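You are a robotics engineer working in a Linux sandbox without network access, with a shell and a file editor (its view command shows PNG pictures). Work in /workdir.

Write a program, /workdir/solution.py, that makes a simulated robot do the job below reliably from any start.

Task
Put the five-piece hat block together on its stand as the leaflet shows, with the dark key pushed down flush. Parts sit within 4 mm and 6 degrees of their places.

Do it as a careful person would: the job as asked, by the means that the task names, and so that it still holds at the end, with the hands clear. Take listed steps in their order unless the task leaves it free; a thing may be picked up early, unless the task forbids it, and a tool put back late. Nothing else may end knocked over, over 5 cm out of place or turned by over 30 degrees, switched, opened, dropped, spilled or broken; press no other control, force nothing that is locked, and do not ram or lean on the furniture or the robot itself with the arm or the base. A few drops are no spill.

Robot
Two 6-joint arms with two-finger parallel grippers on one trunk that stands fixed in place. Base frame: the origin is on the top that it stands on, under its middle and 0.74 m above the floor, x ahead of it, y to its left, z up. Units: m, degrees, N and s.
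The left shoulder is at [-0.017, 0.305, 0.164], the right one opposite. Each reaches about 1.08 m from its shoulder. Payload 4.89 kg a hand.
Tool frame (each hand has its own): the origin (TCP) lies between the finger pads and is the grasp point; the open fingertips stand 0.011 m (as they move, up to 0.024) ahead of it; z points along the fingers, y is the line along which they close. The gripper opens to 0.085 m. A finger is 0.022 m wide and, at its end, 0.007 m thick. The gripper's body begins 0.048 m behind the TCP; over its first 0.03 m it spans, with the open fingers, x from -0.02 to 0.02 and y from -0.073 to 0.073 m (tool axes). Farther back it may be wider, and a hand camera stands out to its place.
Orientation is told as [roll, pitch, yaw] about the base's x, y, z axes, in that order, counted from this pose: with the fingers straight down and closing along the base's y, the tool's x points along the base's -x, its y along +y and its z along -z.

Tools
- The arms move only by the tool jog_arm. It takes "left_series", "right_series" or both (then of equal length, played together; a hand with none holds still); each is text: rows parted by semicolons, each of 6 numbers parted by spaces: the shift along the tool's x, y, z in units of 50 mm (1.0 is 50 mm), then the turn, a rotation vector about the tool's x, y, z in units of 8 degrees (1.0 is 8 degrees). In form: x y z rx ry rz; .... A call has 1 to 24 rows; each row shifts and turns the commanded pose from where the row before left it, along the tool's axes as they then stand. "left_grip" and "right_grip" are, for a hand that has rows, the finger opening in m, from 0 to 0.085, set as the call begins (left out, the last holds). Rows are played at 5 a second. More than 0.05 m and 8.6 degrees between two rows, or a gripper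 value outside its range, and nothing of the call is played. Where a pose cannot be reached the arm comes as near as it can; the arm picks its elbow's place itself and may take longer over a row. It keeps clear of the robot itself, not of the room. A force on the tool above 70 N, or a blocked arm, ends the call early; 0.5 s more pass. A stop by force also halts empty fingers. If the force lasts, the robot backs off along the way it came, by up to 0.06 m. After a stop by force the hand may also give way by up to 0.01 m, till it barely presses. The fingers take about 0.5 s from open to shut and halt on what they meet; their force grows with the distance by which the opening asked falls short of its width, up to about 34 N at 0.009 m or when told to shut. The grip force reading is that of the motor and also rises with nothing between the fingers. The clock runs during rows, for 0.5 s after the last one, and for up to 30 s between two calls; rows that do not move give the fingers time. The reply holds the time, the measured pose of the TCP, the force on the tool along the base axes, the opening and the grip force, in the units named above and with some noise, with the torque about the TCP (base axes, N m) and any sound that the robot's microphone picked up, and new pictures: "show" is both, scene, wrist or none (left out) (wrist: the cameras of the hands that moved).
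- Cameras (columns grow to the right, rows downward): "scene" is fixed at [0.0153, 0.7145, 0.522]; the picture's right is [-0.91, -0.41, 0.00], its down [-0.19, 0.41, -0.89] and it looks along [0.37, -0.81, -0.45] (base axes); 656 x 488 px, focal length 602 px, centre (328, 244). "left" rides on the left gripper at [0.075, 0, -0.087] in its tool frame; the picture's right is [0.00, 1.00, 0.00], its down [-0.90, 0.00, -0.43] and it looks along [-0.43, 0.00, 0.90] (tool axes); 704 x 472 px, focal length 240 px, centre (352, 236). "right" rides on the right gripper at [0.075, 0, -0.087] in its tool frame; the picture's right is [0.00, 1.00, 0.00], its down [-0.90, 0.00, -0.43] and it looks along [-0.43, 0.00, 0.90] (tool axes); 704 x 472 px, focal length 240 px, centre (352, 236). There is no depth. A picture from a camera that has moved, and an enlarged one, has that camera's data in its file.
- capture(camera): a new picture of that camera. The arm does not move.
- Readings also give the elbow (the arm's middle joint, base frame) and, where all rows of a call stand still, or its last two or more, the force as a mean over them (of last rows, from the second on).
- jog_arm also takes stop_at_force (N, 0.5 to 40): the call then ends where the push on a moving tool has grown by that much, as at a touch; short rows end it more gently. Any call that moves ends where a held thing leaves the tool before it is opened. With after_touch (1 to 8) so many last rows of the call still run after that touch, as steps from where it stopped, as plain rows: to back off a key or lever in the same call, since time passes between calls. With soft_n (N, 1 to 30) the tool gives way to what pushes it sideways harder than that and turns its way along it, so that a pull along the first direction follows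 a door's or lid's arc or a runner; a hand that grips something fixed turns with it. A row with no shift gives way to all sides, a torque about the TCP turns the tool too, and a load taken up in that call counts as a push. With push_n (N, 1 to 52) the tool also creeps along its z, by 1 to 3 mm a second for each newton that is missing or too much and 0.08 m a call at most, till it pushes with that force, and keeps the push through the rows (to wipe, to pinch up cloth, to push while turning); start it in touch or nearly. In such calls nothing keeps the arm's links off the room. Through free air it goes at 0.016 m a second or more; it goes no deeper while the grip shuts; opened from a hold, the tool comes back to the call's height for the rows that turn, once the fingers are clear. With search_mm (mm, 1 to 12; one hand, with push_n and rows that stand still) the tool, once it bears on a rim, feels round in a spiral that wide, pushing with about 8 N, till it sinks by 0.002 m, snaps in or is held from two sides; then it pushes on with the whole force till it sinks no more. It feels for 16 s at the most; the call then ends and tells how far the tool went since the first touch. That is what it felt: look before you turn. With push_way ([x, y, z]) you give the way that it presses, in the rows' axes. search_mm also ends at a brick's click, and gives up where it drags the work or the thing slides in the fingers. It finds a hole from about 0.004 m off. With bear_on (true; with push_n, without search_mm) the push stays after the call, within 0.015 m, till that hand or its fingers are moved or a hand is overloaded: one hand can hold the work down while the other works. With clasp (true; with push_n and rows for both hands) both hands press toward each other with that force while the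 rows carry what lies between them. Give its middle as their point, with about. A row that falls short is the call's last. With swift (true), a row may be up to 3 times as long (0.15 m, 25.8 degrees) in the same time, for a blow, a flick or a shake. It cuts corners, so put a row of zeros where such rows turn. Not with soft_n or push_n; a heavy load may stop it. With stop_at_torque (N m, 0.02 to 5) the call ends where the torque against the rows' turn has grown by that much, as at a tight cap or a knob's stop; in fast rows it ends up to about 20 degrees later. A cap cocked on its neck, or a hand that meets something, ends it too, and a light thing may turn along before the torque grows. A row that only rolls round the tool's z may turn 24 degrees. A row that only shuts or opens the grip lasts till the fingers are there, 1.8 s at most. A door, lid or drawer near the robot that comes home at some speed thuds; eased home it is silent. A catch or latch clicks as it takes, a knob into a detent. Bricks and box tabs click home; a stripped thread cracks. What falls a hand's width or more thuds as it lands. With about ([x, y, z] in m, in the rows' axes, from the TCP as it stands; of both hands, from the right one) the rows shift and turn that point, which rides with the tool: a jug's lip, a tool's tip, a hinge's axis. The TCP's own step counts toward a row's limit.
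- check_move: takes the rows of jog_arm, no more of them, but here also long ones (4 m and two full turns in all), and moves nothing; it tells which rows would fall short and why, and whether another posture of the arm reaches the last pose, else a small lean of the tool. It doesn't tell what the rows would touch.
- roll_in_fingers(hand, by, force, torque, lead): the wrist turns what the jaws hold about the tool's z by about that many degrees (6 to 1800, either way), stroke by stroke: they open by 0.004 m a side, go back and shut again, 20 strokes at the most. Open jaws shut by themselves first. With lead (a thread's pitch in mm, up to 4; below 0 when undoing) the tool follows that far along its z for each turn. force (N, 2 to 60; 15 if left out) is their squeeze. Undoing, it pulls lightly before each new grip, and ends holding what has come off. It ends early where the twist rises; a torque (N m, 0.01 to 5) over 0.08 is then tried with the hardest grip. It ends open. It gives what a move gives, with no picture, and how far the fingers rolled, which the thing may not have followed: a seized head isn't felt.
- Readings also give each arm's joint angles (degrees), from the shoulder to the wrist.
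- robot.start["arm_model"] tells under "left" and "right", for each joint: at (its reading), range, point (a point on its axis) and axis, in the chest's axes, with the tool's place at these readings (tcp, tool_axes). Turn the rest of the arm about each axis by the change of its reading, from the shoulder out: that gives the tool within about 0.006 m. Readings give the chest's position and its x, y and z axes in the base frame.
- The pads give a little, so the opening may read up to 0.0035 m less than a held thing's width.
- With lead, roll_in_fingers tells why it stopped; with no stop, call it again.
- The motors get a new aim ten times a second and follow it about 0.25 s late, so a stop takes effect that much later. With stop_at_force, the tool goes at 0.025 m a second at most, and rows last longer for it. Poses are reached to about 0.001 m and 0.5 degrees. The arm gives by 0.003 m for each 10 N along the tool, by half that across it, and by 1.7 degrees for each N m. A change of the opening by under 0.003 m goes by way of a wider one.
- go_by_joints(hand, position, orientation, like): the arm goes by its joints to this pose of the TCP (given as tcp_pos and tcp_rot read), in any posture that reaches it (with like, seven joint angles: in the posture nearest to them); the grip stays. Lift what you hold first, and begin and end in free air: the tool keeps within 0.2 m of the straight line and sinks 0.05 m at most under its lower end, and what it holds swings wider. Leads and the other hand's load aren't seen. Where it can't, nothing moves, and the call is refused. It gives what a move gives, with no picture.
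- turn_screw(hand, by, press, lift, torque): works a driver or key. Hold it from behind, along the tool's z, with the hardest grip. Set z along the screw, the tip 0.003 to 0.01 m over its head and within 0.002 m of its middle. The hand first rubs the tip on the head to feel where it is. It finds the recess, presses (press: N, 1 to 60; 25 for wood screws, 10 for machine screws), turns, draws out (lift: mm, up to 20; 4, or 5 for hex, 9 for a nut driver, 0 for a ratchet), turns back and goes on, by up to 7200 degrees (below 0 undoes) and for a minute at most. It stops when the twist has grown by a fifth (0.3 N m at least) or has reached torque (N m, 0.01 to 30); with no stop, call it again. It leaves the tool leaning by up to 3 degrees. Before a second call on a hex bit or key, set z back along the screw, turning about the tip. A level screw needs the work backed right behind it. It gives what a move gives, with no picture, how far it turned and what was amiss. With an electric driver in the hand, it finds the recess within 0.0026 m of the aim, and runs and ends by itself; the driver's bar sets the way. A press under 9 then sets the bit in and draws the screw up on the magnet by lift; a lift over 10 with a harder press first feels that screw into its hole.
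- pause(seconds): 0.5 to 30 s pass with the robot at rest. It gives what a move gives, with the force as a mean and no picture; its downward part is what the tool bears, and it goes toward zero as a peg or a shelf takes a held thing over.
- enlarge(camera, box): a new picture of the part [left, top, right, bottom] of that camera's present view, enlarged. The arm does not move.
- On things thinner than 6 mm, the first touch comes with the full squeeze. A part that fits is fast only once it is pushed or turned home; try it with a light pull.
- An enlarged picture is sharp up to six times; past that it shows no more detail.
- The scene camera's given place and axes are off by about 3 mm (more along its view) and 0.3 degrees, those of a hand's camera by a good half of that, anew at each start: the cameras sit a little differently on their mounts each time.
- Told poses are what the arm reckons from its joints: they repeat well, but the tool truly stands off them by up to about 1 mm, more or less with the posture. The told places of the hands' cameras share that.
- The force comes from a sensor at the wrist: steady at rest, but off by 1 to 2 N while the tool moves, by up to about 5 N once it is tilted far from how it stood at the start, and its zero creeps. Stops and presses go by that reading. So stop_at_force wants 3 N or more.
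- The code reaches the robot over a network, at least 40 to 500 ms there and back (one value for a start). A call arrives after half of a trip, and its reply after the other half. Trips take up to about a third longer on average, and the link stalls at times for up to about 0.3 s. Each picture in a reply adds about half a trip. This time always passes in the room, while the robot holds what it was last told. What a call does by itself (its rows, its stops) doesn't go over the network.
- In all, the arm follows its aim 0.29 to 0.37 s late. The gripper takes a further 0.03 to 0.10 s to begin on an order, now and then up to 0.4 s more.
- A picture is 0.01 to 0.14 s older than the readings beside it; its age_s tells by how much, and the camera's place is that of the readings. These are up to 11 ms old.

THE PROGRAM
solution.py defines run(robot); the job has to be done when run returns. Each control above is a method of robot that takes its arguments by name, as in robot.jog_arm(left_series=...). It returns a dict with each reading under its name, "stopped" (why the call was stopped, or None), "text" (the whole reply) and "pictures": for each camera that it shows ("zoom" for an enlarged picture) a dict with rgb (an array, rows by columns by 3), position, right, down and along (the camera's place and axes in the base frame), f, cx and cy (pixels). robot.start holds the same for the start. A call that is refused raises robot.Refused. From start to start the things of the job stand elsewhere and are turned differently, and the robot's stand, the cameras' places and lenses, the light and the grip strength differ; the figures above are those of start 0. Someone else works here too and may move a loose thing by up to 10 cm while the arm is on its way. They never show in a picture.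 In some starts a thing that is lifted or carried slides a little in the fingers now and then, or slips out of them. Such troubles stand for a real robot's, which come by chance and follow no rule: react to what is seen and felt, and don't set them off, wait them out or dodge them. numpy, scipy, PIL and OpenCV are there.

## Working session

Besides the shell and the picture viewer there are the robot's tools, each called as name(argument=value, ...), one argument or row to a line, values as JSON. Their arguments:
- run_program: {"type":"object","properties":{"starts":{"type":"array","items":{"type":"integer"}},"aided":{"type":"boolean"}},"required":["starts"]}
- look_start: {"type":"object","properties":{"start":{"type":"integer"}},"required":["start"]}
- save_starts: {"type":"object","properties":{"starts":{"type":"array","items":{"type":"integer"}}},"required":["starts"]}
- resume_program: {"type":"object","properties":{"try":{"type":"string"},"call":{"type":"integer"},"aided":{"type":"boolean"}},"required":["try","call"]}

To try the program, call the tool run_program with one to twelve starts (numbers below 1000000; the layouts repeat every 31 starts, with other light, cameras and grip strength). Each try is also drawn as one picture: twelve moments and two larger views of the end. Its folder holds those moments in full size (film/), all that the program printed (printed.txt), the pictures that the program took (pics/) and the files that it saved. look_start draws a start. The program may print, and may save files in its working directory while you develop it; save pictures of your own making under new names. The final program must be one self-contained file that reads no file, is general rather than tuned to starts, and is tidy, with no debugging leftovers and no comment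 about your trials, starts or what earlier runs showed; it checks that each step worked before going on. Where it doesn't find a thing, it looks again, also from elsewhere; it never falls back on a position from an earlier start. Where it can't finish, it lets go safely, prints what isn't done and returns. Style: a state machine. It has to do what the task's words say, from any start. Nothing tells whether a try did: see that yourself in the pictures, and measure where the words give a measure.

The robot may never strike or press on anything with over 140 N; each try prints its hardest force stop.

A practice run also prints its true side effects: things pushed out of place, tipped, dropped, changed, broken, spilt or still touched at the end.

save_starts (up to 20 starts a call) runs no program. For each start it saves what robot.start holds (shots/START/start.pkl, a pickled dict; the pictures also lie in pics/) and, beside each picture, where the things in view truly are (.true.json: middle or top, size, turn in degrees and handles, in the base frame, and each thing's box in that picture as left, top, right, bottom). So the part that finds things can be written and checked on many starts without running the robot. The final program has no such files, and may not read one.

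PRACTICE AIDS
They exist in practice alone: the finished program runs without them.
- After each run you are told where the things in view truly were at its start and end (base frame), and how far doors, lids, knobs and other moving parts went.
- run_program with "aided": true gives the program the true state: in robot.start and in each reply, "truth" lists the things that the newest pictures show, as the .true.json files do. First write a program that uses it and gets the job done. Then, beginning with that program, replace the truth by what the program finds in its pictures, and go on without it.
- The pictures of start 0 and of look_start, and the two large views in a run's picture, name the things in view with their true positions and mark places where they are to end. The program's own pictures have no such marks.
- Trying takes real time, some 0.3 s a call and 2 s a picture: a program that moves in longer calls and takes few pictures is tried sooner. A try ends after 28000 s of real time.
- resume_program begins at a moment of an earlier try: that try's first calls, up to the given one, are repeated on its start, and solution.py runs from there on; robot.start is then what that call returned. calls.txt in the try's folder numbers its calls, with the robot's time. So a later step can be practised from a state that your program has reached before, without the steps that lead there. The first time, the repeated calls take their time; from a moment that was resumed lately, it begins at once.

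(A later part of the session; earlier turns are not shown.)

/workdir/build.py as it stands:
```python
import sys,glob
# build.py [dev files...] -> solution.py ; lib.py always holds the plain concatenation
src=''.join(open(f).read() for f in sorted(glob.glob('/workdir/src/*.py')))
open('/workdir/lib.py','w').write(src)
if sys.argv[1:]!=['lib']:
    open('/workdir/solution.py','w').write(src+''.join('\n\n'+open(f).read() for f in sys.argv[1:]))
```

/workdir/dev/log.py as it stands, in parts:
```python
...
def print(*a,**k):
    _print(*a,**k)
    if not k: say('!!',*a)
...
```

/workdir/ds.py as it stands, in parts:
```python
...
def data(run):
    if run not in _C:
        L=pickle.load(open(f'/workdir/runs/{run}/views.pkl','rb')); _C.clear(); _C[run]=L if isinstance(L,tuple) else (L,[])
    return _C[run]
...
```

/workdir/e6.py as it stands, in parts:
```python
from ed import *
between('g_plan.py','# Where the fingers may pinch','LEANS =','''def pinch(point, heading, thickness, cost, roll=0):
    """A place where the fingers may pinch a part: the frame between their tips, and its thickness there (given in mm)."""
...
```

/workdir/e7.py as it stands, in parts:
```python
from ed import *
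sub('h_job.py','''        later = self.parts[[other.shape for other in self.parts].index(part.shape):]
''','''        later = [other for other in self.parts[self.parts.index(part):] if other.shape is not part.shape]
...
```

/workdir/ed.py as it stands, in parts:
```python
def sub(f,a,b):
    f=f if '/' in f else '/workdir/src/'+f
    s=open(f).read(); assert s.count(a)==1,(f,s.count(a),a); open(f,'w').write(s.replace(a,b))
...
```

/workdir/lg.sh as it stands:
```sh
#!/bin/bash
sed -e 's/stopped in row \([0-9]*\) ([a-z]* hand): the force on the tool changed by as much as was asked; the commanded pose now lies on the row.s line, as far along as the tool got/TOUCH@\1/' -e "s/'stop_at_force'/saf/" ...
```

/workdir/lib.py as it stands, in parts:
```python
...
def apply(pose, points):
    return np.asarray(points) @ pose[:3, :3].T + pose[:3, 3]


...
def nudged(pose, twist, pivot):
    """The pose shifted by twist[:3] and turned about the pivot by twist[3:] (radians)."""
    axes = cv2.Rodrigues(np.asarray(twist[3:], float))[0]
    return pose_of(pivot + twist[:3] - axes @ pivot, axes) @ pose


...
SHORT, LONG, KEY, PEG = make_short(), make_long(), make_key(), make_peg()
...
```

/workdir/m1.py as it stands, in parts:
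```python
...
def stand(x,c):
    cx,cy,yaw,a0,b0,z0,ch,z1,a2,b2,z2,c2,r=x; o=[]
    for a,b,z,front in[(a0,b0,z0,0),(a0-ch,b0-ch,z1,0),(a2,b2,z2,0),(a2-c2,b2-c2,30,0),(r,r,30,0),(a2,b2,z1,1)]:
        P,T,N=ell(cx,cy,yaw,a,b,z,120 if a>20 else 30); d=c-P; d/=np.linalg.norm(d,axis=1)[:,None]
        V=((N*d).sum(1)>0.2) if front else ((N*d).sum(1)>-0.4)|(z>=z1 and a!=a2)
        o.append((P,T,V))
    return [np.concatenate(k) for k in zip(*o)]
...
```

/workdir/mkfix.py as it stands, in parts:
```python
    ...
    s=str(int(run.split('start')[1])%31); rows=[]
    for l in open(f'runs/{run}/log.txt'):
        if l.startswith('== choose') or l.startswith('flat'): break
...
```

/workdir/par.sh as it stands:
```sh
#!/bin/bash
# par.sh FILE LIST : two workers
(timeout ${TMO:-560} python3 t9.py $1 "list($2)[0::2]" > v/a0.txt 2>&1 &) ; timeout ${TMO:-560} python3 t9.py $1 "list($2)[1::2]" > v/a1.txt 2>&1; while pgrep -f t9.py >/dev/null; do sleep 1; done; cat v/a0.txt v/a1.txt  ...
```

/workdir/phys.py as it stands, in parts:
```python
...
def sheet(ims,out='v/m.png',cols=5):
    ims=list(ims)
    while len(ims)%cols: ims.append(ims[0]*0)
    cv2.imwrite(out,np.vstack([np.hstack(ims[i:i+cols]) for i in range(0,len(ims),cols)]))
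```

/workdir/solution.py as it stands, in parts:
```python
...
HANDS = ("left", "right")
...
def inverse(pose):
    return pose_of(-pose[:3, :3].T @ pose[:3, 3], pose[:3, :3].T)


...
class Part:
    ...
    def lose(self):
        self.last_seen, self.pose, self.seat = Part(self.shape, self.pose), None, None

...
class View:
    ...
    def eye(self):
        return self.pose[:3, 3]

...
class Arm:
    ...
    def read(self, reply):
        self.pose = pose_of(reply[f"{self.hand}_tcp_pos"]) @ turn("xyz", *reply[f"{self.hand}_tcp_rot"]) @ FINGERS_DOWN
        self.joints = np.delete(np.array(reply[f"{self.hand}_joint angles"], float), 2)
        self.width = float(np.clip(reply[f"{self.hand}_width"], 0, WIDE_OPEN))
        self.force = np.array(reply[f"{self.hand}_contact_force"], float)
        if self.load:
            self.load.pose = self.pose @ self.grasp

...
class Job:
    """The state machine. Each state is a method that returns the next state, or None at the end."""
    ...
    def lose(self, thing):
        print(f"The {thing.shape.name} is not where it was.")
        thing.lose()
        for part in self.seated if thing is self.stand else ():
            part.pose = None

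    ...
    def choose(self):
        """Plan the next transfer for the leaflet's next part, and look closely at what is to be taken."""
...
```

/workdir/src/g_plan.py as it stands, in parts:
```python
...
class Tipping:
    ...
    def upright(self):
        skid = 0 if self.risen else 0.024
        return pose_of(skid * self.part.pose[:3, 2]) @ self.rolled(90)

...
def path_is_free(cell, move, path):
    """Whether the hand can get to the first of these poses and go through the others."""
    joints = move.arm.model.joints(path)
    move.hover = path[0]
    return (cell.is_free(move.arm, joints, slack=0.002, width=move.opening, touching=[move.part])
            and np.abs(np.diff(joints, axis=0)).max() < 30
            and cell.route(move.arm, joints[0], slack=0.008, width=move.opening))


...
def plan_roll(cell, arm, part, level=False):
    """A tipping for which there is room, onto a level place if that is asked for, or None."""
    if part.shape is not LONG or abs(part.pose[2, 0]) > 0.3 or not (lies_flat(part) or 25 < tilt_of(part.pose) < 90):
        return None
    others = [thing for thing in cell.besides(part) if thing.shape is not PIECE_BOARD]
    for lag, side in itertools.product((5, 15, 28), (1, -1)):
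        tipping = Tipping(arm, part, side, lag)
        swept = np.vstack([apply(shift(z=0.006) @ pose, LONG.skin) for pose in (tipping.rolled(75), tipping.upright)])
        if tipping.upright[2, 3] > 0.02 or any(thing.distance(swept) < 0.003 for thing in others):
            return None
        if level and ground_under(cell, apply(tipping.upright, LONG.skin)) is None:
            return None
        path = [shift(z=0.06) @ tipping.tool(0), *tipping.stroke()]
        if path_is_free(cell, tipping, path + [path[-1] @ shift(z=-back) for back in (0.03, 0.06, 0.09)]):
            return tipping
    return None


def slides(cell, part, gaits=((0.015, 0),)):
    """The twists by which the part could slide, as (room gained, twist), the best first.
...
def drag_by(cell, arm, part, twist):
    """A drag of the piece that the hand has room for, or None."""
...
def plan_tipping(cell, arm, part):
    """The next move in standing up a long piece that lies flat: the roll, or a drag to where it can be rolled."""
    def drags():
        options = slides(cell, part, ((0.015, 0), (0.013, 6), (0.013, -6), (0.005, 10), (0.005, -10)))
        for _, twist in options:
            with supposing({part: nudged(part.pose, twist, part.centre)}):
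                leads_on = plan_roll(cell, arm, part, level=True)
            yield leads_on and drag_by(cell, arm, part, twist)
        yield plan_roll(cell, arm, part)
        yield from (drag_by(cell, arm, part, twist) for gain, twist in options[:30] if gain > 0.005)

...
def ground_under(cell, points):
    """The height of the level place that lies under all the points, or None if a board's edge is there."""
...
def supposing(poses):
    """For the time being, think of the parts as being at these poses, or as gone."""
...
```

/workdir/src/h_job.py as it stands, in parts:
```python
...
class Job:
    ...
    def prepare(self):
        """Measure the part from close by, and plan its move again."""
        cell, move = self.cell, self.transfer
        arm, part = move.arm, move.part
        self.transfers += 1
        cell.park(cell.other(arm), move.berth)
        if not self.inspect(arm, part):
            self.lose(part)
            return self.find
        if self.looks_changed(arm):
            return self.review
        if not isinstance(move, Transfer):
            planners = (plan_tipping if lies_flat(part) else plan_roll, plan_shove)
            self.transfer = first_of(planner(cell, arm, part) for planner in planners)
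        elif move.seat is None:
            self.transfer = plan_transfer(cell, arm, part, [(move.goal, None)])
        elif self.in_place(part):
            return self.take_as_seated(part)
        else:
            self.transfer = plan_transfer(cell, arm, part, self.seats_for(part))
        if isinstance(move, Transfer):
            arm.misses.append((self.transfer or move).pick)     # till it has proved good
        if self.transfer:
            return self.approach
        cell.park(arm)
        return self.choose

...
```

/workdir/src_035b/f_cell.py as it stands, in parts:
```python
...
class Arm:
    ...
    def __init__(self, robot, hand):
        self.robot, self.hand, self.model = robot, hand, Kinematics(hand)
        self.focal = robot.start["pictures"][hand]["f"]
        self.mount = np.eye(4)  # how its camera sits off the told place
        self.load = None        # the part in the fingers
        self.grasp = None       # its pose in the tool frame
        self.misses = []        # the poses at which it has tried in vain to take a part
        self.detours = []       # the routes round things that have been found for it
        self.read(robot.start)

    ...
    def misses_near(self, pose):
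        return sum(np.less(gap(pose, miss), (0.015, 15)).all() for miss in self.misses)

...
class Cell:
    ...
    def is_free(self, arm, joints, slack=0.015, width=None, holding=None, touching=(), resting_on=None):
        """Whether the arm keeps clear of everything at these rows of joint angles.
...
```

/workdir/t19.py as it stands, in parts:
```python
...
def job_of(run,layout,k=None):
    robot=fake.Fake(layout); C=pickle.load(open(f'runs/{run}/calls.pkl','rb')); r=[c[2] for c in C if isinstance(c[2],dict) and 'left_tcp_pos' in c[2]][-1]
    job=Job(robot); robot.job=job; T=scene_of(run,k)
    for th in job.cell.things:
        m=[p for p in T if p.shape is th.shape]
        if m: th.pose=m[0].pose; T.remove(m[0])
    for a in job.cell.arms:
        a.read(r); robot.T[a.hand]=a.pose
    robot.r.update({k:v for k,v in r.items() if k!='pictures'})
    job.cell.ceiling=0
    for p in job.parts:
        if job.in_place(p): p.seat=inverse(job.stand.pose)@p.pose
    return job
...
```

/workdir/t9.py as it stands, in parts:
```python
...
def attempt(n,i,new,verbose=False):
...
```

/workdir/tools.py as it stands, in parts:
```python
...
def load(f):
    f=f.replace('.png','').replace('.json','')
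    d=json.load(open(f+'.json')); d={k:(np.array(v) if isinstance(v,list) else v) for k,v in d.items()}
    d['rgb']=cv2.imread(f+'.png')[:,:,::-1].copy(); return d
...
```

View /workdir/v/m.png

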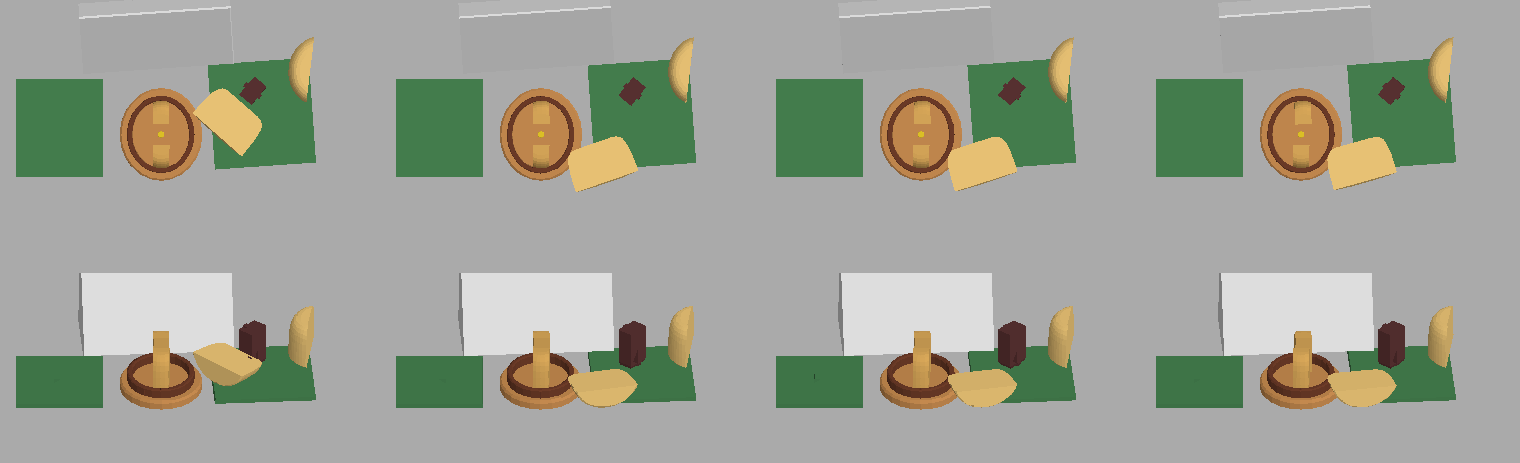

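```bash
cd /workdir && python3 - <<'E'
from ed import *
sub('g_plan.py','''    """Whether the hand can get to the first of these poses and go through the others."""
    joints = move.arm.model.joints(path)
    move.hover = path[0]
    return (cell.is_free(move.arm, joints, slack=0.002, width=move.opening, touching=[move.part])
''','''    """Whether the hand can get to the first of these poses and go through the others, and has not done so in vain."""
    joints = move.arm.model.joints(path)
    move.hover = path[0]
    return (move.arm.misses_near(move.hover) < 2
            and cell.is_free(move.arm, joints, slack=0.002, width=move.opening, touching=[move.part])
''')
sub('g_plan.py','''        if level and ground_under(cell, apply(tipping.upright, LONG.skin)) is None:
            return None
''','''        ground = ground_under(cell, apply(tipping.upright, LONG.skin))
        if level and (ground is None or abs(tipping.upright[2, 3] - ground) > 0.006):
            return None
''')
sub('g_plan.py','''    def drags():
        options = slides(cell, part, ((0.015, 0), (0.013, 6), (0.013, -6), (0.005, 10), (0.005, -10)))
        for _, twist in options:
            with supposing({part: nudged(part.pose, twist, part.centre)}):
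                leads_on = plan_roll(cell, arm, part, level=True)
            yield leads_on and drag_by(cell, arm, part, twist)
''','''    def leads_on(twist):
        with supposing({part: nudged(part.pose, twist, part.centre)}):
            return plan_roll(cell, arm, part, level=True)

    def drags():
        options = slides(cell, part, ((0.015, 0), (0.013, 6), (0.013, -6), (0.005, 10), (0.005, -10)))
        for _, twist in options:
            yield leads_on(twist) and leads_on(0.85 * twist) and drag_by(cell, arm, part, twist)
''')
sub('h_job.py','''        if isinstance(move, Transfer):
            arm.misses.append((self.transfer or move).pick)     # till it has proved good
''','''        move = self.transfer or move
        arm.misses.append(move.pick if isinstance(move, Transfer) else move.hover)      # till it has proved good
''')
sub('f_cell.py',"# the poses at which it has tried in vain to take a part","# the poses at which it has tried in vain to take or push a part")
E
python3 build.py lib && V=1 TMO=1500 LIM=70 ./par.sh v/drops1.pkl $(cat v/K.txt) > v/new_long.txt; grep -c " ok " v/new_long.txt;  cat v/a0.txt v/a1.txt | sort -n | sed 's/ \[\[[^)]*)/)/g' | cut -c1-220 | awk '/FAIL/||length($0)>150'
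```

```text
48
21 L4 ok long  t94 y-1.0 z8 piece | dra(r [ 45. -26. -24.]/[ 44. -24. -25.])>94 dra(r [ 26.   2. -12.]/[ 25.   1. -13.])>94 tip(1,15 r)>0 lon:r  F36 12s
29 L4 FAIL long  t94 y-1.0 z8 colla | tip(1,28 l)>0 TIMEOUT  F39 70s
31 L4 FAIL long  t84 y-0.9 z-0 leafl,piece | NOWAY NOWAY NOWAY NOWAY [Not done, still to be put in place: long piece, ke]  F0 5s
52 L8 FAIL long  t70 y-0.9 z-0 leafl,stand | lon:r NOWAY NOWAY NOWAY NOWAY [Not done, still to be put in place: long piece, ke]  F0 6s
55 L8 FAIL long  t121 y+0.9 z-0 piece | TIMEOUT  F0 70s
86 L11 ok long  t90 y+1.0 z8 piece | dra(r [-102.  -22.   48.]/[-101.  -12.   36.])>90 dra(r [ -5. -25.  12.]/[ -6. -20.   7.])>90 tip(1,28 r)>0 lon:r  F48 22s
120 L17 ok long  t94 y-1.0 z8 piece | dra(r [-28. -12.   0.]/[-25. -12.  -1.])>94 dra(r [-24.  60.  30.]/[-24.  57.  30.])>94 tip(1,15 r)>0 lon:r  F36 27s
121 L17 ok long  t94 y-1.0 z8 piece | dra(r [-59. -13.   0.]/[-57. -11.   1.])>94 dra(r [-21.  22.   0.]/[-21.  20.   1.])>94 dra(r [ 18.  18. -12.]/[ 14.  17. -11.])>94 tip(1,15 l)>0 lon:r  F36 19s
149 L19 FAIL long  t149 y+0.5 z-0 leafl | lon:r sho>135 NOWAY NOWAY NOWAY NOWAY [Not done, still to be put in place: long piece, ke]  F18 26s
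152 L19 FAIL long  t98 y+1.0 z8 colla | tip(1,5 l)>90 dra(l [ 13. -27.   0.]/[ 11. -24.   1.])>90 dra(l [ 1. 30.  0.]/[ 2. 24.  1.])>90 lon:r NOWAY NOWAY NOWAY NOWAY [Not done, still to be put in place: long piece, ke]  
187 L23 FAIL long  t95 y-1.0 z-0 colla | dra(l [-6. -8. 20.]/[-5. -9. 20.])>94 dra(l [ 3. 10. 20.]/[ 2.  9. 20.])>94 NOWAY NOWAY NOWAY NOWAY [Not done, still to be put in place: long piece, ke]  F18 30s
212 L26 ok long  t89 y+1.0 z-0 piece | dra(l [-65. 135.   0.]/[-58.  93.  39.])>91 dra(r [-22.  32.  18.]/[-9. 24.  5.])>90 dra(r [-6. 38. 18.]/[ 7. 27.  2.])>90 tip(1,5 r)>0 lon:r  F43 26s
218 L26 FAIL long  t54 y-0.8 z-0 long ,piece,colla,key | NOWAY NOWAY NOWAY NOWAY [Not done, still to be put in place: long piece, ke]  F0 9s
279 L30 ok long  t94 y-1.0 z8 piece | dra(r [ 75. -94.   0.]/[ 64. -81.  -6.])>104 dra(r [-45. -47.  30.]/[-50. -22.  22.])>90 tip(1,5 r)>90 [Setback: the fingers did not find the long piece's] tip(1,5 r)>0 lon:r sho>99 
283 L30 FAIL long  t69 y-0.9 z-0 leafl,stand,piece | NOWAY NOWAY NOWAY NOWAY [Not done, still to be put in place: long piece, ke]  F0 17s
```

```bash
cd /workdir && cat > t35.py <<'E'
from t9 import *
S=pickle.load(open('v/drops1.pkl','rb')); A=[]
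for k in eval(sys.argv[1]):
    ok,txt,ims=attempt(*S[k][:3],verbose=True); print(k,txt[:150]); A.append(ims[-1])
sheet(A,cols=4)
E
LIM=25 python3 t35.py "[29,31,52,55,152,187,218,283]"
```

```text
29 long  t94 y-1.0 z8 colla | tip>0 TIMEOUT  F39 25s
31 long  t84 y-0.9 z-0 leafl,piece | NOWAY NOWAY NOWAY NOWAY [Not done, still to be put in place: long piece, ke]  F0 8s
52 long  t70 y-0.9 z-0 leafl,stand | lon:r NOWAY NOWAY NOWAY NOWAY [Not done, still to be put in place: long piece, ke]  F0 9s
55 long  t121 y+0.9 z-0 piece | TIMEOUT  F0 25s
152 long  t98 y+1.0 z8 colla | tip>90 dra>90 dra>90 lon:r NOWAY TIMEOUT  F42 25s
187 long  t95 y-1.0 z-0 colla | dra>94 dra>94 NOWAY NOWAY TIMEOUT  F18 25s
218 long  t54 y-0.8 z-0 long ,piece,colla,key | NOWAY NOWAY NOWAY NOWAY [Not done, still to be put in place: long piece, ke]  F0 8s
283 long  t69 y-0.9 z-0 leafl,stand,piece | NOWAY NOWAY NOWAY NOWAY [Not done, still to be put in place: long piece, ke]  F0 11s
```

View /workdir/v/m.png

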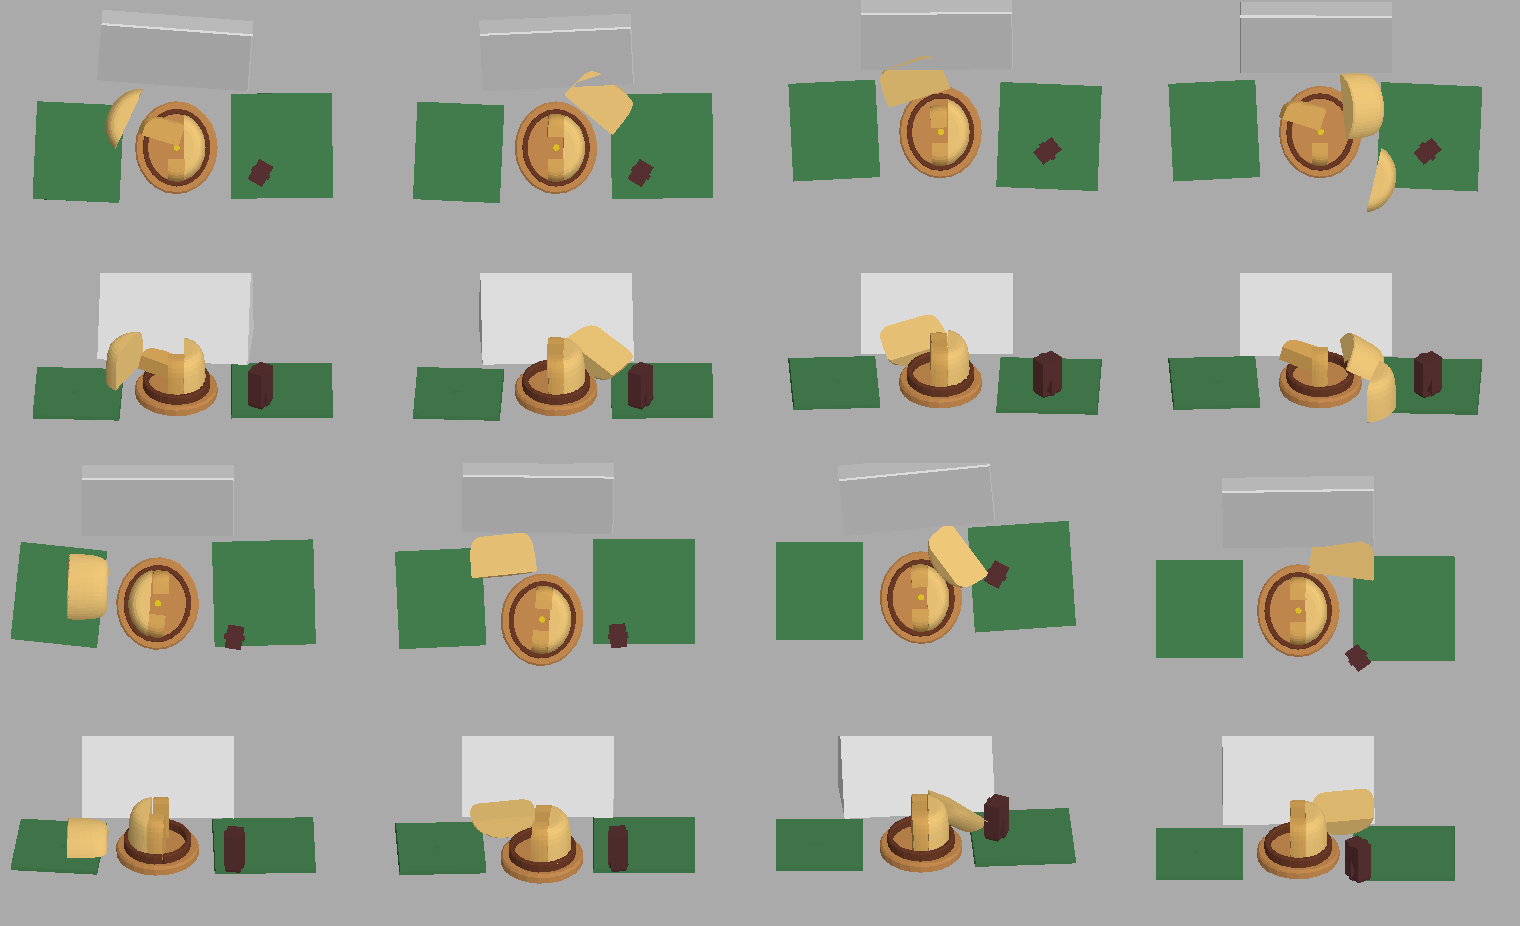

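```bash
cd /workdir && cat > mkresume.py <<'E'
"""mkresume.py RUN LAYOUT [lost names...] : solution.py that goes on from the state at the end of a run"""
from t19 import *
import subprocess
run=sys.argv[1]; job=job_of(run,int(sys.argv[2]),-1)
LOG=data(run)[0]
C=pickle.load(open(f'runs/{run}/calls.pkl','rb'))
line=[l for l in open(f'runs/{run}/log.txt') if l.startswith('  mounts')][0]
import re
M=[np.array(x.split(),float) for x in re.findall(r'\[([^]]*)\]',line)]
S=[(None if t.pose is None else t.pose.round(5).tolist(),t.seat is not None) for t in job.cell.things]
open('dev/state.py','w').write(f'''
_init=Job.__init__
def _i(self,robot):
    robot.start["pictures"]={{h:{{"f":240}} for h in HANDS}}
    _init(self,robot)
    for t,(p,s) in zip(self.cell.things,{S}):
        t.pose=None if p is None else np.array(p)
        if s: t.seat=inverse(self.stand.pose)@t.pose
    for a,m in zip(self.cell.arms,{[m.tolist() for m in M]}): a.mount=nudged(np.eye(4),np.array(m)/np.repeat([1000,57.3],3),np.zeros(3))
    self.calibrated=True
    for t in self.cell.things:
        if t.shape.name in {sys.argv[3:]}: self.lose(t)
Job.__init__=_i
''')
subprocess.run('python3 build.py dev/log.py dev/state.py',shell=True)
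for t in job.cell.things: print(t.shape.name,None if t.pose is None else (t.centre*1000).round(),t.seat is not None)
print(open(f'runs/{run}/calls.txt').read().strip().split('\n')[-1][:100])
E
python3 mkresume.py 035_start177 22; cat > t36.py <<'E'
from t19 import *
for s in (171,173,177):
    job=job_of('035_start%d'%s,s%31,-1); t0=time.time(); r=job.choose(); t=job.transfer
    print(s,r.__name__,type(t).__name__,t and t.arm.hand,getattr(t,'twist',None),time.time()-t0)
E
python3 t36.py
```

```text
leaflet [537.  71. 134.] False
stand [291.  70.  15.] False
long piece [294. 121.  85.] True
long piece [343. -50.  57.] False
piece board [ 299. -235.    4.] False
collar board [294. 339.   4.] False
collar [291.  70.  36.] True
short piece [228.  73.  85.] True
short piece [354.  66.  85.] True
key [ 186. -108.   63.] False
peg [291.  70.  30.] True
638 1201.7 s jog_arm
171 prepare Drag left [-0.02355479 -0.0110078   0.          0.          0.          0.20943951] 0.14302968978881836
173 prepare Drag left [0.00145739 0.00989323 0.         0.         0.         0.34906585] 8.708751440048218
177 prepare Tipping right None 10.263047218322754
```

resume_program(
  try="035_start177",
  call=638,
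)

```text
start 177: the program ran to its end; ended at 1451 s after 151 calls; force stops 0; side effects: none; picture: runs/036_start177/film.png
truly, at the start (base frame, m): hat block stand middle [0.29, 0.068, 0.015], turned -93.0 degrees; oval block collar middle [0.295, 0.34, 0.02], turned -89.0 degrees; brass block peg middle [0.23, 0.193, 0.008], turned -20.0 degrees; long block piece middle [0.362, -0.389, 0.062], turned -16.0 degrees; short block piece middle [0.512, -0.216, 0.055], turned 84.0 degrees; long block piece middle [0.33, -0.14, 0.063], turned 90.0 degrees; short block piece middle [0.062, -0.173, 0.055], turned -89.0 degrees; dark block key middle [0.186, -0.108, 0.063], turned -161.0 degrees; hat block leaflet middle [0.558, 0.071, 0.133], turned -91.0 degrees; collar board middle [0.295, 0.34, 0.01], turned -89.0 degrees; block piece board middle [0.3, -0.235, 0.004], turned -90.0 degrees
truly, at the end (base frame, m): hat block stand middle [0.29, 0.068, 0.015], turned -93.0 degrees; oval block collar middle [0.291, 0.069, 0.036], turned -92.0 degrees; long block piece middle [0.288, 0.017, 0.085], turned -92.0 degrees; short block piece middle [0.227, 0.071, 0.085], turned 87.0 degrees; long block piece middle [0.293, 0.12, 0.085], turned 87.0 degrees; short block piece middle [0.354, 0.066, 0.085], turned -93.0 degrees; dark block key middle [0.292, 0.068, 0.085], turned -93.0 degrees
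The hat block is together.
```

```bash
cd /workdir && ./lg.sh 036_start177 | grep -E -A3 "^== (tip_up|press)|^!!|search" | cut -c1-170 | head -40; python3 mkresume.py 035_start173 18
```

```text
== tip_up real 1050s cpu 9s
 play right 10 {saf: 6} -> None tcp [ 354.9 -122.9 77.5] miss [-0. -0.2 0. ] F [-0.2 0.2 -0.1] w 0.0364
 play right 8 {saf: 4} -> TOUCH@8 tcp [ 354.6 -117.1 70.5] miss [ 1.1 -2.9 4. ] F [ 0.1 -0.6 -0.2] w 0.0364
== find real 1062s cpu 9s
 search long piece 4 (339.7 -33.0 -4.2|14.4 0.1 -171.2) [345. -68. 62.] m0.44 1.4s
 at call 40
== choose real 1097s cpu 11s
 plan right long piece 1 ('seat', '(343.9 -60.5 88.6|-165.6 0.1 -171.2)', '(290.9 68.8 30.2|0.0 -0.0 176.5)', 'cost 2.8', 0.082) 0.1s
--
== press real 1268s cpu 18s
 play right 3 {} grip 0.000 -> None tcp [289.4 67.2 236.6] miss [0. 0. 0.] F [ 0.1 -0.1 0. ] w 0.0
 play right 17 {saf: 8} -> TOUCH@17 tcp [290.4 69.1 164. ] miss [-0.1 0.3 8.7] F [-0.2 -0.8 1.3] w 0.0
 play right 10 {'push_n': 25} -> None tcp [290.4 69.2 163.8] miss [ 0. 0.1 -0.2] F [-4.1 -5.5 24.7] w 0.0
--
!! The hat block is together.
leaflet [582. -62. 134.] False
stand [323. -33.  15.] False
long piece [325.  18.  85.] True
long piece [ 227. -396.   35.] False
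piece board [ 349. -335.    4.] False
collar board [322. 232.   4.] False
collar [323. -33.  36.] True
short piece [386. -35.  85.] True
short piece [260. -31.  85.] True
key [ 388. -310.   63.] False
peg [324. -33.  30.] True
690 1400.3 s jog_arm
```

resume_program(
  try="035_start173",
  call=690,
)

```text
start 173: the program ran to its end; ended at 1861 s after 211 calls; force stops 0; side effects: block side1 was dropped, not set down; block end0 was dropped, not set down; picture: runs/037_start173/film.png
truly, at the start (base frame, m): hat block stand middle [0.324, -0.033, 0.015], turned -92.0 degrees; oval block collar middle [0.322, 0.232, 0.02], turned -95.0 degrees; brass block peg middle [0.322, 0.232, 0.032], turned -95.0 degrees; long block piece middle [0.308, -0.466, 0.063], turned -171.0 degrees; short block piece middle [0.218, -0.269, 0.063], turned -89.0 degrees; long block piece middle [0.32, -0.199, 0.063], turned 90.0 degrees; short block piece middle [0.464, -0.407, 0.063], turned -164.0 degrees; dark block key middle [0.388, -0.31, 0.063], turned 153.0 degrees; hat block leaflet middle [0.603, -0.061, 0.133], turned -90.0 degrees; block piece board middle [0.35, -0.335, 0.004], turned -90.0 degrees; collar board middle [0.322, 0.232, 0.01], turned -95.0 degrees
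truly, at the end (base frame, m): hat block stand middle [0.324, -0.033, 0.015], turned -92.0 degrees; oval block collar middle [0.325, -0.033, 0.036], turned -92.0 degrees; long block piece middle [0.323, -0.084, 0.085], turned -92.0 degrees; long block piece middle [0.327, 0.019, 0.085], turned 88.0 degrees; short block piece middle [0.388, -0.035, 0.085], turned -92.0 degrees; dark block key middle [0.325, -0.033, 0.085], turned -92.0 degrees
The hat block is together.
```

```bash
cd /workdir && ./lg.sh 037_start173 | grep -E -A5 "^== (tip_up|drag|shove)|^!!|search" | grep -v "^ fit\|^ [a-z ]* q0\|plan " | cut -c1-170 | head -70
```

```text
== drag real 1171s cpu 9s
 play left 22 {saf: 4} -> TOUCH@21 tcp [ 230.5 -396.7 78. ] miss [ 0.8 1.1 11.1] F [ 1.3 -0.7 2. ] w 0.0808
 play left 5 {'push_n': 10} -> None tcp [ 230.6 -397.3 77.5] miss [ 0.1 -0.6 -0.5] F [ 2.4 -0.1 9.3] w 0.0812
 play left 24 {'push_n': 10} -> None tcp [ 231.1 -389.2 77.9] miss [-1. -1.9 0.4] F [ 0.6 -5.1 10.2] w 0.0812
 play left 4 {} -> stopped in row 4 (left hand): the held thing left the tool; the commanded pose is now the measured one tcp [ 232.1 -387.8 87.8] miss [ 1. 1.4 -60.1] F 
 call 25 joints [ 68.7 52.1 52. 103.9 90.3 -99.5]
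--
 search long piece 4 (283.2 -386.7 89.4|-92.9 -5.4 101.5) [ 231. -392. 36.] m0.70 1.4s
 at call 52
== choose real 1245s cpu 17s
== prepare real 1250s cpu 21s
--
== tip_up real 1287s cpu 22s
 play left 9 {saf: 6} -> None tcp [ 277.4 -389.4 101. ] miss [0.1 0.3 0.1] F [ 1.6 -0.5 1.6] w 0.0356
 play left 8 {saf: 4} -> TOUCH@8 tcp [ 277.3 -389. 91.7] miss [-0.5 -0.8 4.7] F [ 0.2 -0.9 1.7] w 0.0356
== find real 1299s cpu 22s
 play left 3 {} -> the arm fell short tcp [ 344.3 -379.1 191.2] miss [ -1.7 1. -24.9] F [0.9 0.5 0.3] w 0.0356
 call 78 joints [59.2 68.9 2.2 62.9 82.8 70.9]
 search long piece 4 (329.2 -367.8 9.4|0.1 0.1 103.8) [ 280. -380. 65.] m0.54 1.1s
 at call 93
== choose real 1333s cpu 26s
== prepare real 1333s cpu 26s
 play left 9 {saf: 6} -> None tcp [ 331.5 -341.1 181.5] miss [0.2 0.4 0.8] F [0.5 0. 0.4] w 0.0356
--
!! The hat block is together.
```

```bash
cd /workdir && cat t28.py; cat ds.py | head -50; ./lg.sh 035_start179 | grep -n -E "^!!|search|confirm" | tail -42 | cut -c1-150
```

```text
# the whole search on recorded survey pictures
import os,sys,time
os.environ['OMP_NUM_THREADS']='1'
from ds import *
for run in sys.argv[1:]:
    V=views(run,range(9)); T=truth_parts(int(run.split('start')[1])); known=[]
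    for sh in (LEAFLET,STAND,LONG,LONG,PIECE_BOARD,COLLAR_BOARD,COLLAR,SHORT,SHORT,KEY,PEG):
        pose,m=Search(V,known).best(sh,np.array([-.05,-.55,0]),np.array([.7,.55,0])); p=Part(sh,pose); known.append(p)
        print(sh.name[:6],'%.2f'%m,'%.0f'%min([np.linalg.norm(t.centre-p.centre)*1000 for t in T if t.shape is sh]+[99]),end=' | ')
    print()
"""survey datasets and truth"""
import pickle,json,glob,re,os,numpy as np,cv2
import lib
from lib import *
NAMES={'hat block stand':'stand','oval block collar':'collar','brass block peg':'peg','long block piece':'long piece','short block piece':'short piece','dark block key':'key','hat block leaflet':'leaflet','collar board':'collar board','block piece board':'piece board'}
EXTRA={1:[('key',None)],10:[('peg',None)],13:[('key',None)]}
def truth(s):
    th={}
    for c in ['scene','left','right']:
        for t in json.load(open(f'/workdir/shots/{s%31}/pics/000_{c}.true.json'))['things']:
            th[(t['name'],tuple(t['centre']))]=t
    return [dict(t,name=NAMES.get(t['name'],t['name'])) for t in th.values()]
SHAPES={x.name:x for x in (PEG,COLLAR,SHORT,LONG,KEY,STAND,LEAFLET,PIECE_BOARD,COLLAR_BOARD)}
_C={}
def data(run):
    if run not in _C:
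        L=pickle.load(open(f'/workdir/runs/{run}/views.pkl','rb')); _C.clear(); _C[run]=L if isinstance(L,tuple) else (L,[])
    return _C[run]
_H={}
def hands(run):
    if run not in _H:
        _H[run]=[c[1]['camera'] for c in pickle.load(open(f'/workdir/runs/{run}/calls.pkl','rb')) if c[0] in ('capture','enlarge')]
    return _H[run]
MOUNTS={}
def views(run,which=None):
    L=data(run)[0]; out=[]
    for k in (range(len(L)) if which is None else which):
        p=dict(L[k][0])
        if p['rgb'].ndim<3: p['rgb']=cv2.imdecode(p['rgb'],1)
        h=hands(run)[k]; out.append(View(p,L[k][1],h,MOUNTS.get(h,p.get('mount',np.eye(4)))))
    return out
def getfit(run,k,after=True):
    f=data(run)[1][k]
    return views(run,f['views']),{Part(SHAPES[n],b if after else a):fr for n,a,b,fr in f['parts']},[Part(SHAPES[n],T) for n,T in f['others']],f['k']
def truth_parts(s):
    out=[]
    for t in truth(s):
        sh=SHAPES[t['name']]; h=t['yaw']+(-90 if sh is LONG else 90); R=turn('z',h)
        if t['tilt']>45: R=R@(turn('x',90) if sh is not PEG else turn('y',t['tilt']))
        p=Part(sh,R); p.pose=pose_of(np.array(t['centre'])-p.centre)@R
        if sh is LEAFLET: p.pose=shift(*t['centre'][:2])@R
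        if sh is COLLAR_BOARD: p.pose[2,3]=0
        out.append(p)
    return out
def draw(views,parts,out='v/m.png',cols=3,scale=0.8,crop=None):
    ims=[]
    for v in views:
        im=cv2.resize(v.rgb[:,:,::-1],None,fx=2,fy=2,interpolation=cv2.INTER_CUBIC)
        for p in parts:
            if p.pose is None: continue
88:!! DROP collar [372. 245. 85.] lowest 72 call 140
91:!! Setback: injected drop
94:!! The collar is not where it was.
98: confirm#12 [] lea0.80/4.3 sta0.60/27.7 lon0.64/23.4 lon0.65/15.8 pie0.74/18.3 col0.43/9.2 sho0.73/17.8 sho0.67/22.8 key0.59/34.5 peg0.52/11.7
100: search collar 4 (370.5 246.4 8.1|0.1 -0.3 40.9) [370. 246. 20.] m0.43 1.2s
140: confirm#19 [] sta0.63/4.3 lon0.52/4.5 pie0.45/2.8 col0.49/9.1 sho0.63/2.9 sho0.60/5.0 key0.65/11.6 peg0.45/3.2
149: confirm#22 [] lon0.69/6.7 lon0.72/2.4 pie0.74/2.8 col0.58/2.5 col0.34/3.3 sho0.76/6.0 sho0.65/4.1 key0.64/9.6
185: confirm#28 [] sta0.55/7.1 lon0.55/4.8 pie0.57/3.9 col0.75/3.0 col0.46/7.6 sho0.58/5.7 sho0.62/4.6 key0.65/12.1 peg0.41/3.2
194: confirm#31 [] pie0.63/3.2 sho0.80/3.9
231: confirm#37 [] sta0.66/6.1 col0.61/5.9 sho0.71/6.4 sho0.67/7.1 peg0.43/3.2
240: confirm#40 [] sta0.67/3.1 lon0.73/4.0 pie0.85/5.1 col0.51/4.4 sho0.77/4.5 key0.61/10.4 peg0.42/3.3
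277: confirm#46 [] sta0.63/6.2 lon0.74/4.1 pie0.71/3.3 col0.58/5.3 sho0.72/4.9 sho0.74/6.8 key0.64/8.8 peg0.37/2.3
284: confirm#48 [] sta0.53/5.4 lon0.79/6.5 pie0.78/7.6 col0.66/4.9 sho0.61/2.4 key0.63/2.7 peg0.22/2.4
296:!! DROP long piece [ 374. -129. 133.] lowest 78 call 428
299:!! Setback: injected drop
302:!! The long piece is not where it was.
306: confirm#50 [] lea0.81/4.9 sta0.60/27.9 lon0.63/17.5 pie0.53/21.3 col0.68/16.2 col0.47/27.4 sho0.61/19.5 sho0.72/17.7 key0.59/35.1 peg0.39/5.4
308: search long piece 4 (369.7 -96.5 8.4|0.2 -0.1 -154.5) [ 392. -142. 64.] m0.53 1.3s
332:!! Setback: the stand is not seen where it should be
349: confirm#56 ['stand', 'long piece', 'collar', 'short piece', 'short piece'] lea0.88/3.7 sta0.14/28.0 lon0.21/18.8 lon0.71/19.4 pie0.72/8.6 col0.63
350:!! The stand is not where it was.
352: search stand 4 (336.5 35.8 0.0|-0.0 0.0 -1.8) [336. 36. 15.] m0.28 1.2s
353: search stand 8 (336.8 35.9 -0.0|0.0 0.0 -2.3) [337. 36. 15.] m0.31 2.3s
354: search stand 12 (336.6 35.8 -0.0|0.0 0.0 -2.3) [337. 36. 15.] m0.31 3.8s
355: search stand 16 (336.6 35.9 -0.0|0.0 0.0 -2.2) [337. 36. 15.] m0.31 5.0s
356: search stand 20 (336.5 36.0 -0.0|0.0 0.0 -2.0) [336. 36. 15.] m0.31 5.9s
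357:!! Setback: not found: stand, peg, collar, short piece, short piece, long piece
362: confirm#57 ['collar board'] lon0.73/19.5 pie0.81/22.0 col0.16/4.4 key0.54/37.5
363:!! The collar board is not where it was.
365: search stand 4 (337.3 37.9 0.0|-0.0 0.0 -2.8) [337. 38. 15.] m0.32 1.4s
366: search collar board 4 (337.4 288.8 -0.0|0.0 0.0 -7.5) [337. 289. 4.] m0.62 1.1s
367: search stand 8 (336.7 36.0 -0.0|-0.0 0.0 -2.9) [337. 36. 15.] m0.34 2.5s
423: confirm#67 [] sta0.62/5.7 lon0.64/3.3 lon0.71/2.5 pie0.58/3.4 col0.84/2.3 col0.53/4.6 sho0.63/3.3 key0.60/10.0
430: confirm#69 [] sta0.43/4.8 pie0.82/2.6 col0.62/4.5 key0.68/9.0
442:!! DROP key [ 245. -124. 163.] lowest 108 call 723
445:!! Setback: injected drop
448:!! The key is not where it was.
452: confirm#71 [] lea0.91/3.7 sta0.56/22.0 lon0.57/15.6 lon0.55/14.8 pie0.67/14.6 col0.66/19.4 col0.50/21.6 sho0.60/11.8 sho0.62/11.9
454: search key 4 (336.6 37.3 31.1|0.6 0.3 -3.7) [337. 37. 86.] m0.42 1.3s
468:!! The short piece is not quite in its place.
1492:!! There is no way to take the short piece.
1514:!! The hat block is together.
```

```bash
cd /workdir && ./lg.sh 035_start179 | sed -n '308,349p' | cut -c1-200; ./lg.sh 035_start179 | sed -n '452,470p' | cut -c1-200; python3 - <<'E'
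import pickle
C=pickle.load(open('runs/035_start179/calls.pkl','rb')); last=None
for k,(n,a,r) in enumerate(C):
    if isinstance(r,dict):
        for t in r.get('truth',[]):
            if t['name']=='hat block stand' and (t['centre'],t['yaw'])!=last: last=(t['centre'],t['yaw']); print(k,n,r['time'],last,r.get('right_tcp_pos'),r.get('right_contact_force'),r.get('left_tcp_pos'))
E
```

```text
 search long piece 4 (369.7 -96.5 8.4|0.2 -0.1 -154.5) [ 392. -142. 64.] m0.53 1.3s
 at call 461
== choose real 1411s cpu 85s
 plan right long piece 1 ('seat', '(391.2 -141.3 91.6|-179.8 -0.1 -154.5)', '(344.4 8.9 29.9|-0.1 -0.1 179.9)', 'cost 0.7', 0.082) 0.1s
== prepare real 1411s cpu 85s
 fit#51 [84, 85]
 long p q0.79/0.87 (370.1 -96.9 7.7|0.0 -0.1 -154.4) d [ 0.5 -0.5 -0.9] [0.2 0.1 0.1]
 plan right long piece 1 ('seat', '(391.8 -141.9 90.7|-180.0 -0.1 -154.4)', '(344.4 8.9 29.9|-0.1 -0.1 179.9)', 'cost 0.7', 0.082) 0.1s
== approach real 1428s cpu 86s
 play right 3 {} grip 0.082 -> None tcp [423.9 -54. 205.2] miss [0. 0. 0.] F [-1.6 1.4 -0.9] w 0.0824
 fit#52 [86]
 long p q0.76/0.41 (369.0 -96.8 7.6|0.2 -0.1 -154.5) d [-1.2 0.1 0.1] [-0.1 -0.1 -0.1]
 at call 474
== take real 1438s cpu 86s
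 play right 12 {saf: 6} -> None tcp [ 390.4 -141.8 90.4] miss [-0.1 -0.1 -0.3] F [-0.7 0. 1.7] w 0.0824
 play right 1 {} grip 0.060 -> None tcp [ 390.8 -141.8 90.5] miss [0.1 0. 0. ] F [-1.1 0. 1.5] w 0.0604
 play right 3 {} grip 0.000 -> None tcp [ 390.5 -141.6 90.6] miss [-0.3 0.2 0.1] F [-0.8 0.4 1.4] w 0.0556
== carry real 1451s cpu 86s
 at call 482
== put real 1456s cpu 86s
 SLID [ 0.4 -0.1 24.8] [ 0.5 -0.5 -0.3] 0.4s
 fit#53 [87]
 long p q0.68/0.34 (344.6 -16.6 54.5|0.2 0.7 -179.8) d [-0.1 -0.3 -0.1] [ 0. -0.1 0.1]
 stand q0.13/1.48 (344.1 11.9 -0.1|0.1 0.1 -2.4) d [-0.3 3. -0. ] [-0. 0. -2.3]
!! Setback: the stand is not seen where it should be
 at call 484
== recover real 1459s cpu 87s
== carry real 1464s cpu 87s
 at call 487
== put real 1470s cpu 87s
 fit#54 [88]
 long p q0.69/0.35 (369.2 -97.7 56.3|0.4 -0.1 -154.9) d [-0. -0.3 -1.5] [-0.1 -0. -0.1]
 play right 6 {saf: 6} -> None tcp [ 391.7 -140.7 132.6] miss [ 0.5 0. -0.4] F [-0.9 -0.1 -2. ] w 0.05
 fit#55 [89]
 long p q0.71/0.36 (369.5 -96.6 22.8|0.0 0.0 -154.4) d [ 0. -0.2 -0.6] [-0. -0. -0.]
 play right 1 {saf: 8} -> None tcp [ 391.4 -140.3 133.7] miss [0.2 0.2 0.1] F [-0.8 0.1 -2.6] w 0.05
 play right 2 {saf: 8} -> None tcp [ 391.4 -140.7 127. ] miss [ 0.2 -0.2 -0.6] F [-0.7 0.2 -2.2] w 0.05
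 play right 10 {saf: 6, 'soft_n': 4} -> TOUCH@8 tcp [ 391.2 -140.5 118.5] miss [-0.1 0.2 9. ] F [-0.6 0.2 -1.5] w 0.05
== release real 1496s cpu 88s
 play right 3 {} grip 0.062 -> None tcp [ 391.2 -140.5 118.5] miss [0. 0. 0.] F [-0.9 0.2 1.4] w 0.062
== review real 1500s cpu 88s
 confirm#56 ['stand', 'long piece', 'collar', 'short piece', 'short piece'] lea0.88/3.7 sta0.14/28.0 lon0.21/18.8 lon0.71/19.4 pie0.72/8.6 col0.63/18.2 col0.19/28.2 sho0.12/18.8 sho0.19/18.8 key0.59/2
 confirm#71 [] lea0.91/3.7 sta0.56/22.0 lon0.57/15.6 lon0.55/14.8 pie0.67/14.6 col0.66/19.4 col0.50/21.6 sho0.60/11.8 sho0.62/11.9
== find real 2030s cpu 139s
 search key 4 (336.6 37.3 31.1|0.6 0.3 -3.7) [337. 37. 86.] m0.42 1.3s
== check real 2059s cpu 141s
 play right 3 {} grip 0.085 -> None tcp [391.7 -57.4 204.5] miss [0. 0. 0.] F [-1.1 1.5 -0.5] w 0.085
 fit#72 [148, 149]
 stand q0.68/4.46 (337.9 37.6 -0.1|-0.0 0.0 -2.7) d [ 1. 1.6 -0. ] [-0. 0. 0.3]
 fit#73 [148, 149]
 stand q0.75/1.24 (337.3 36.5 -0.1|-0.0 0.0 -2.8) d [-0.7 -1.1 -0. ] [-0. 0. -0.1]
 peg q0.00/0.00 (338.4 38.2 5.9|-0.0 0.3 56.7) d [0. 0. 0.] [-0. -0. -0.]
 collar q0.68/1.18 (337.5 37.7 24.1|-0.1 0.2 -2.9) d [-0.4 -1. -0. ] [0. 0. 0.5]
 short q0.72/0.24 (338.7 38.8 30.0|0.0 -0.4 -3.6) d [-0.3 -0.1 0.2] [ 0.1 -0.1 -0.2]
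 short q0.74/0.31 (336.9 37.7 30.1|0.1 -0.5 175.4) d [-0.2 0.6 0.5] [-0.1 0.1 -1.3]
 long p q0.77/0.46 (338.3 38.2 30.2|0.1 0.0 -3.3) d [-0.3 -0. 0.2] [-0.1 -0.1 -0. ]
 long p q0.79/0.46 (338.3 37.9 29.9|0.5 -0.1 176.7) d [0.4 0.4 0.1] [-0.2 -0.1 -0.1]
 key q0.58/0.45 (337.5 39.4 30.9|0.4 0.4 -3.4) d [-0. 0.6 -0.3] [-0.1 0.1 -0. ]
!! The short piece is not quite in its place.
 at call 769
== choose real 2080s cpu 142s
0 start 0.0 ([0.345, 0.01, 0.015], -90.0) [0.5488, -0.4104, 0.2734] [0.0, 0.0, 0.0] [0.5537, 0.0897, 0.3551]
482 jog_arm 857.9 ([0.337, 0.036, 0.015], -93.0) [0.3445, -0.0658, 0.1624] [-0.3, 0.1, -2.3] [0.365, 0.534, 0.6864]
```

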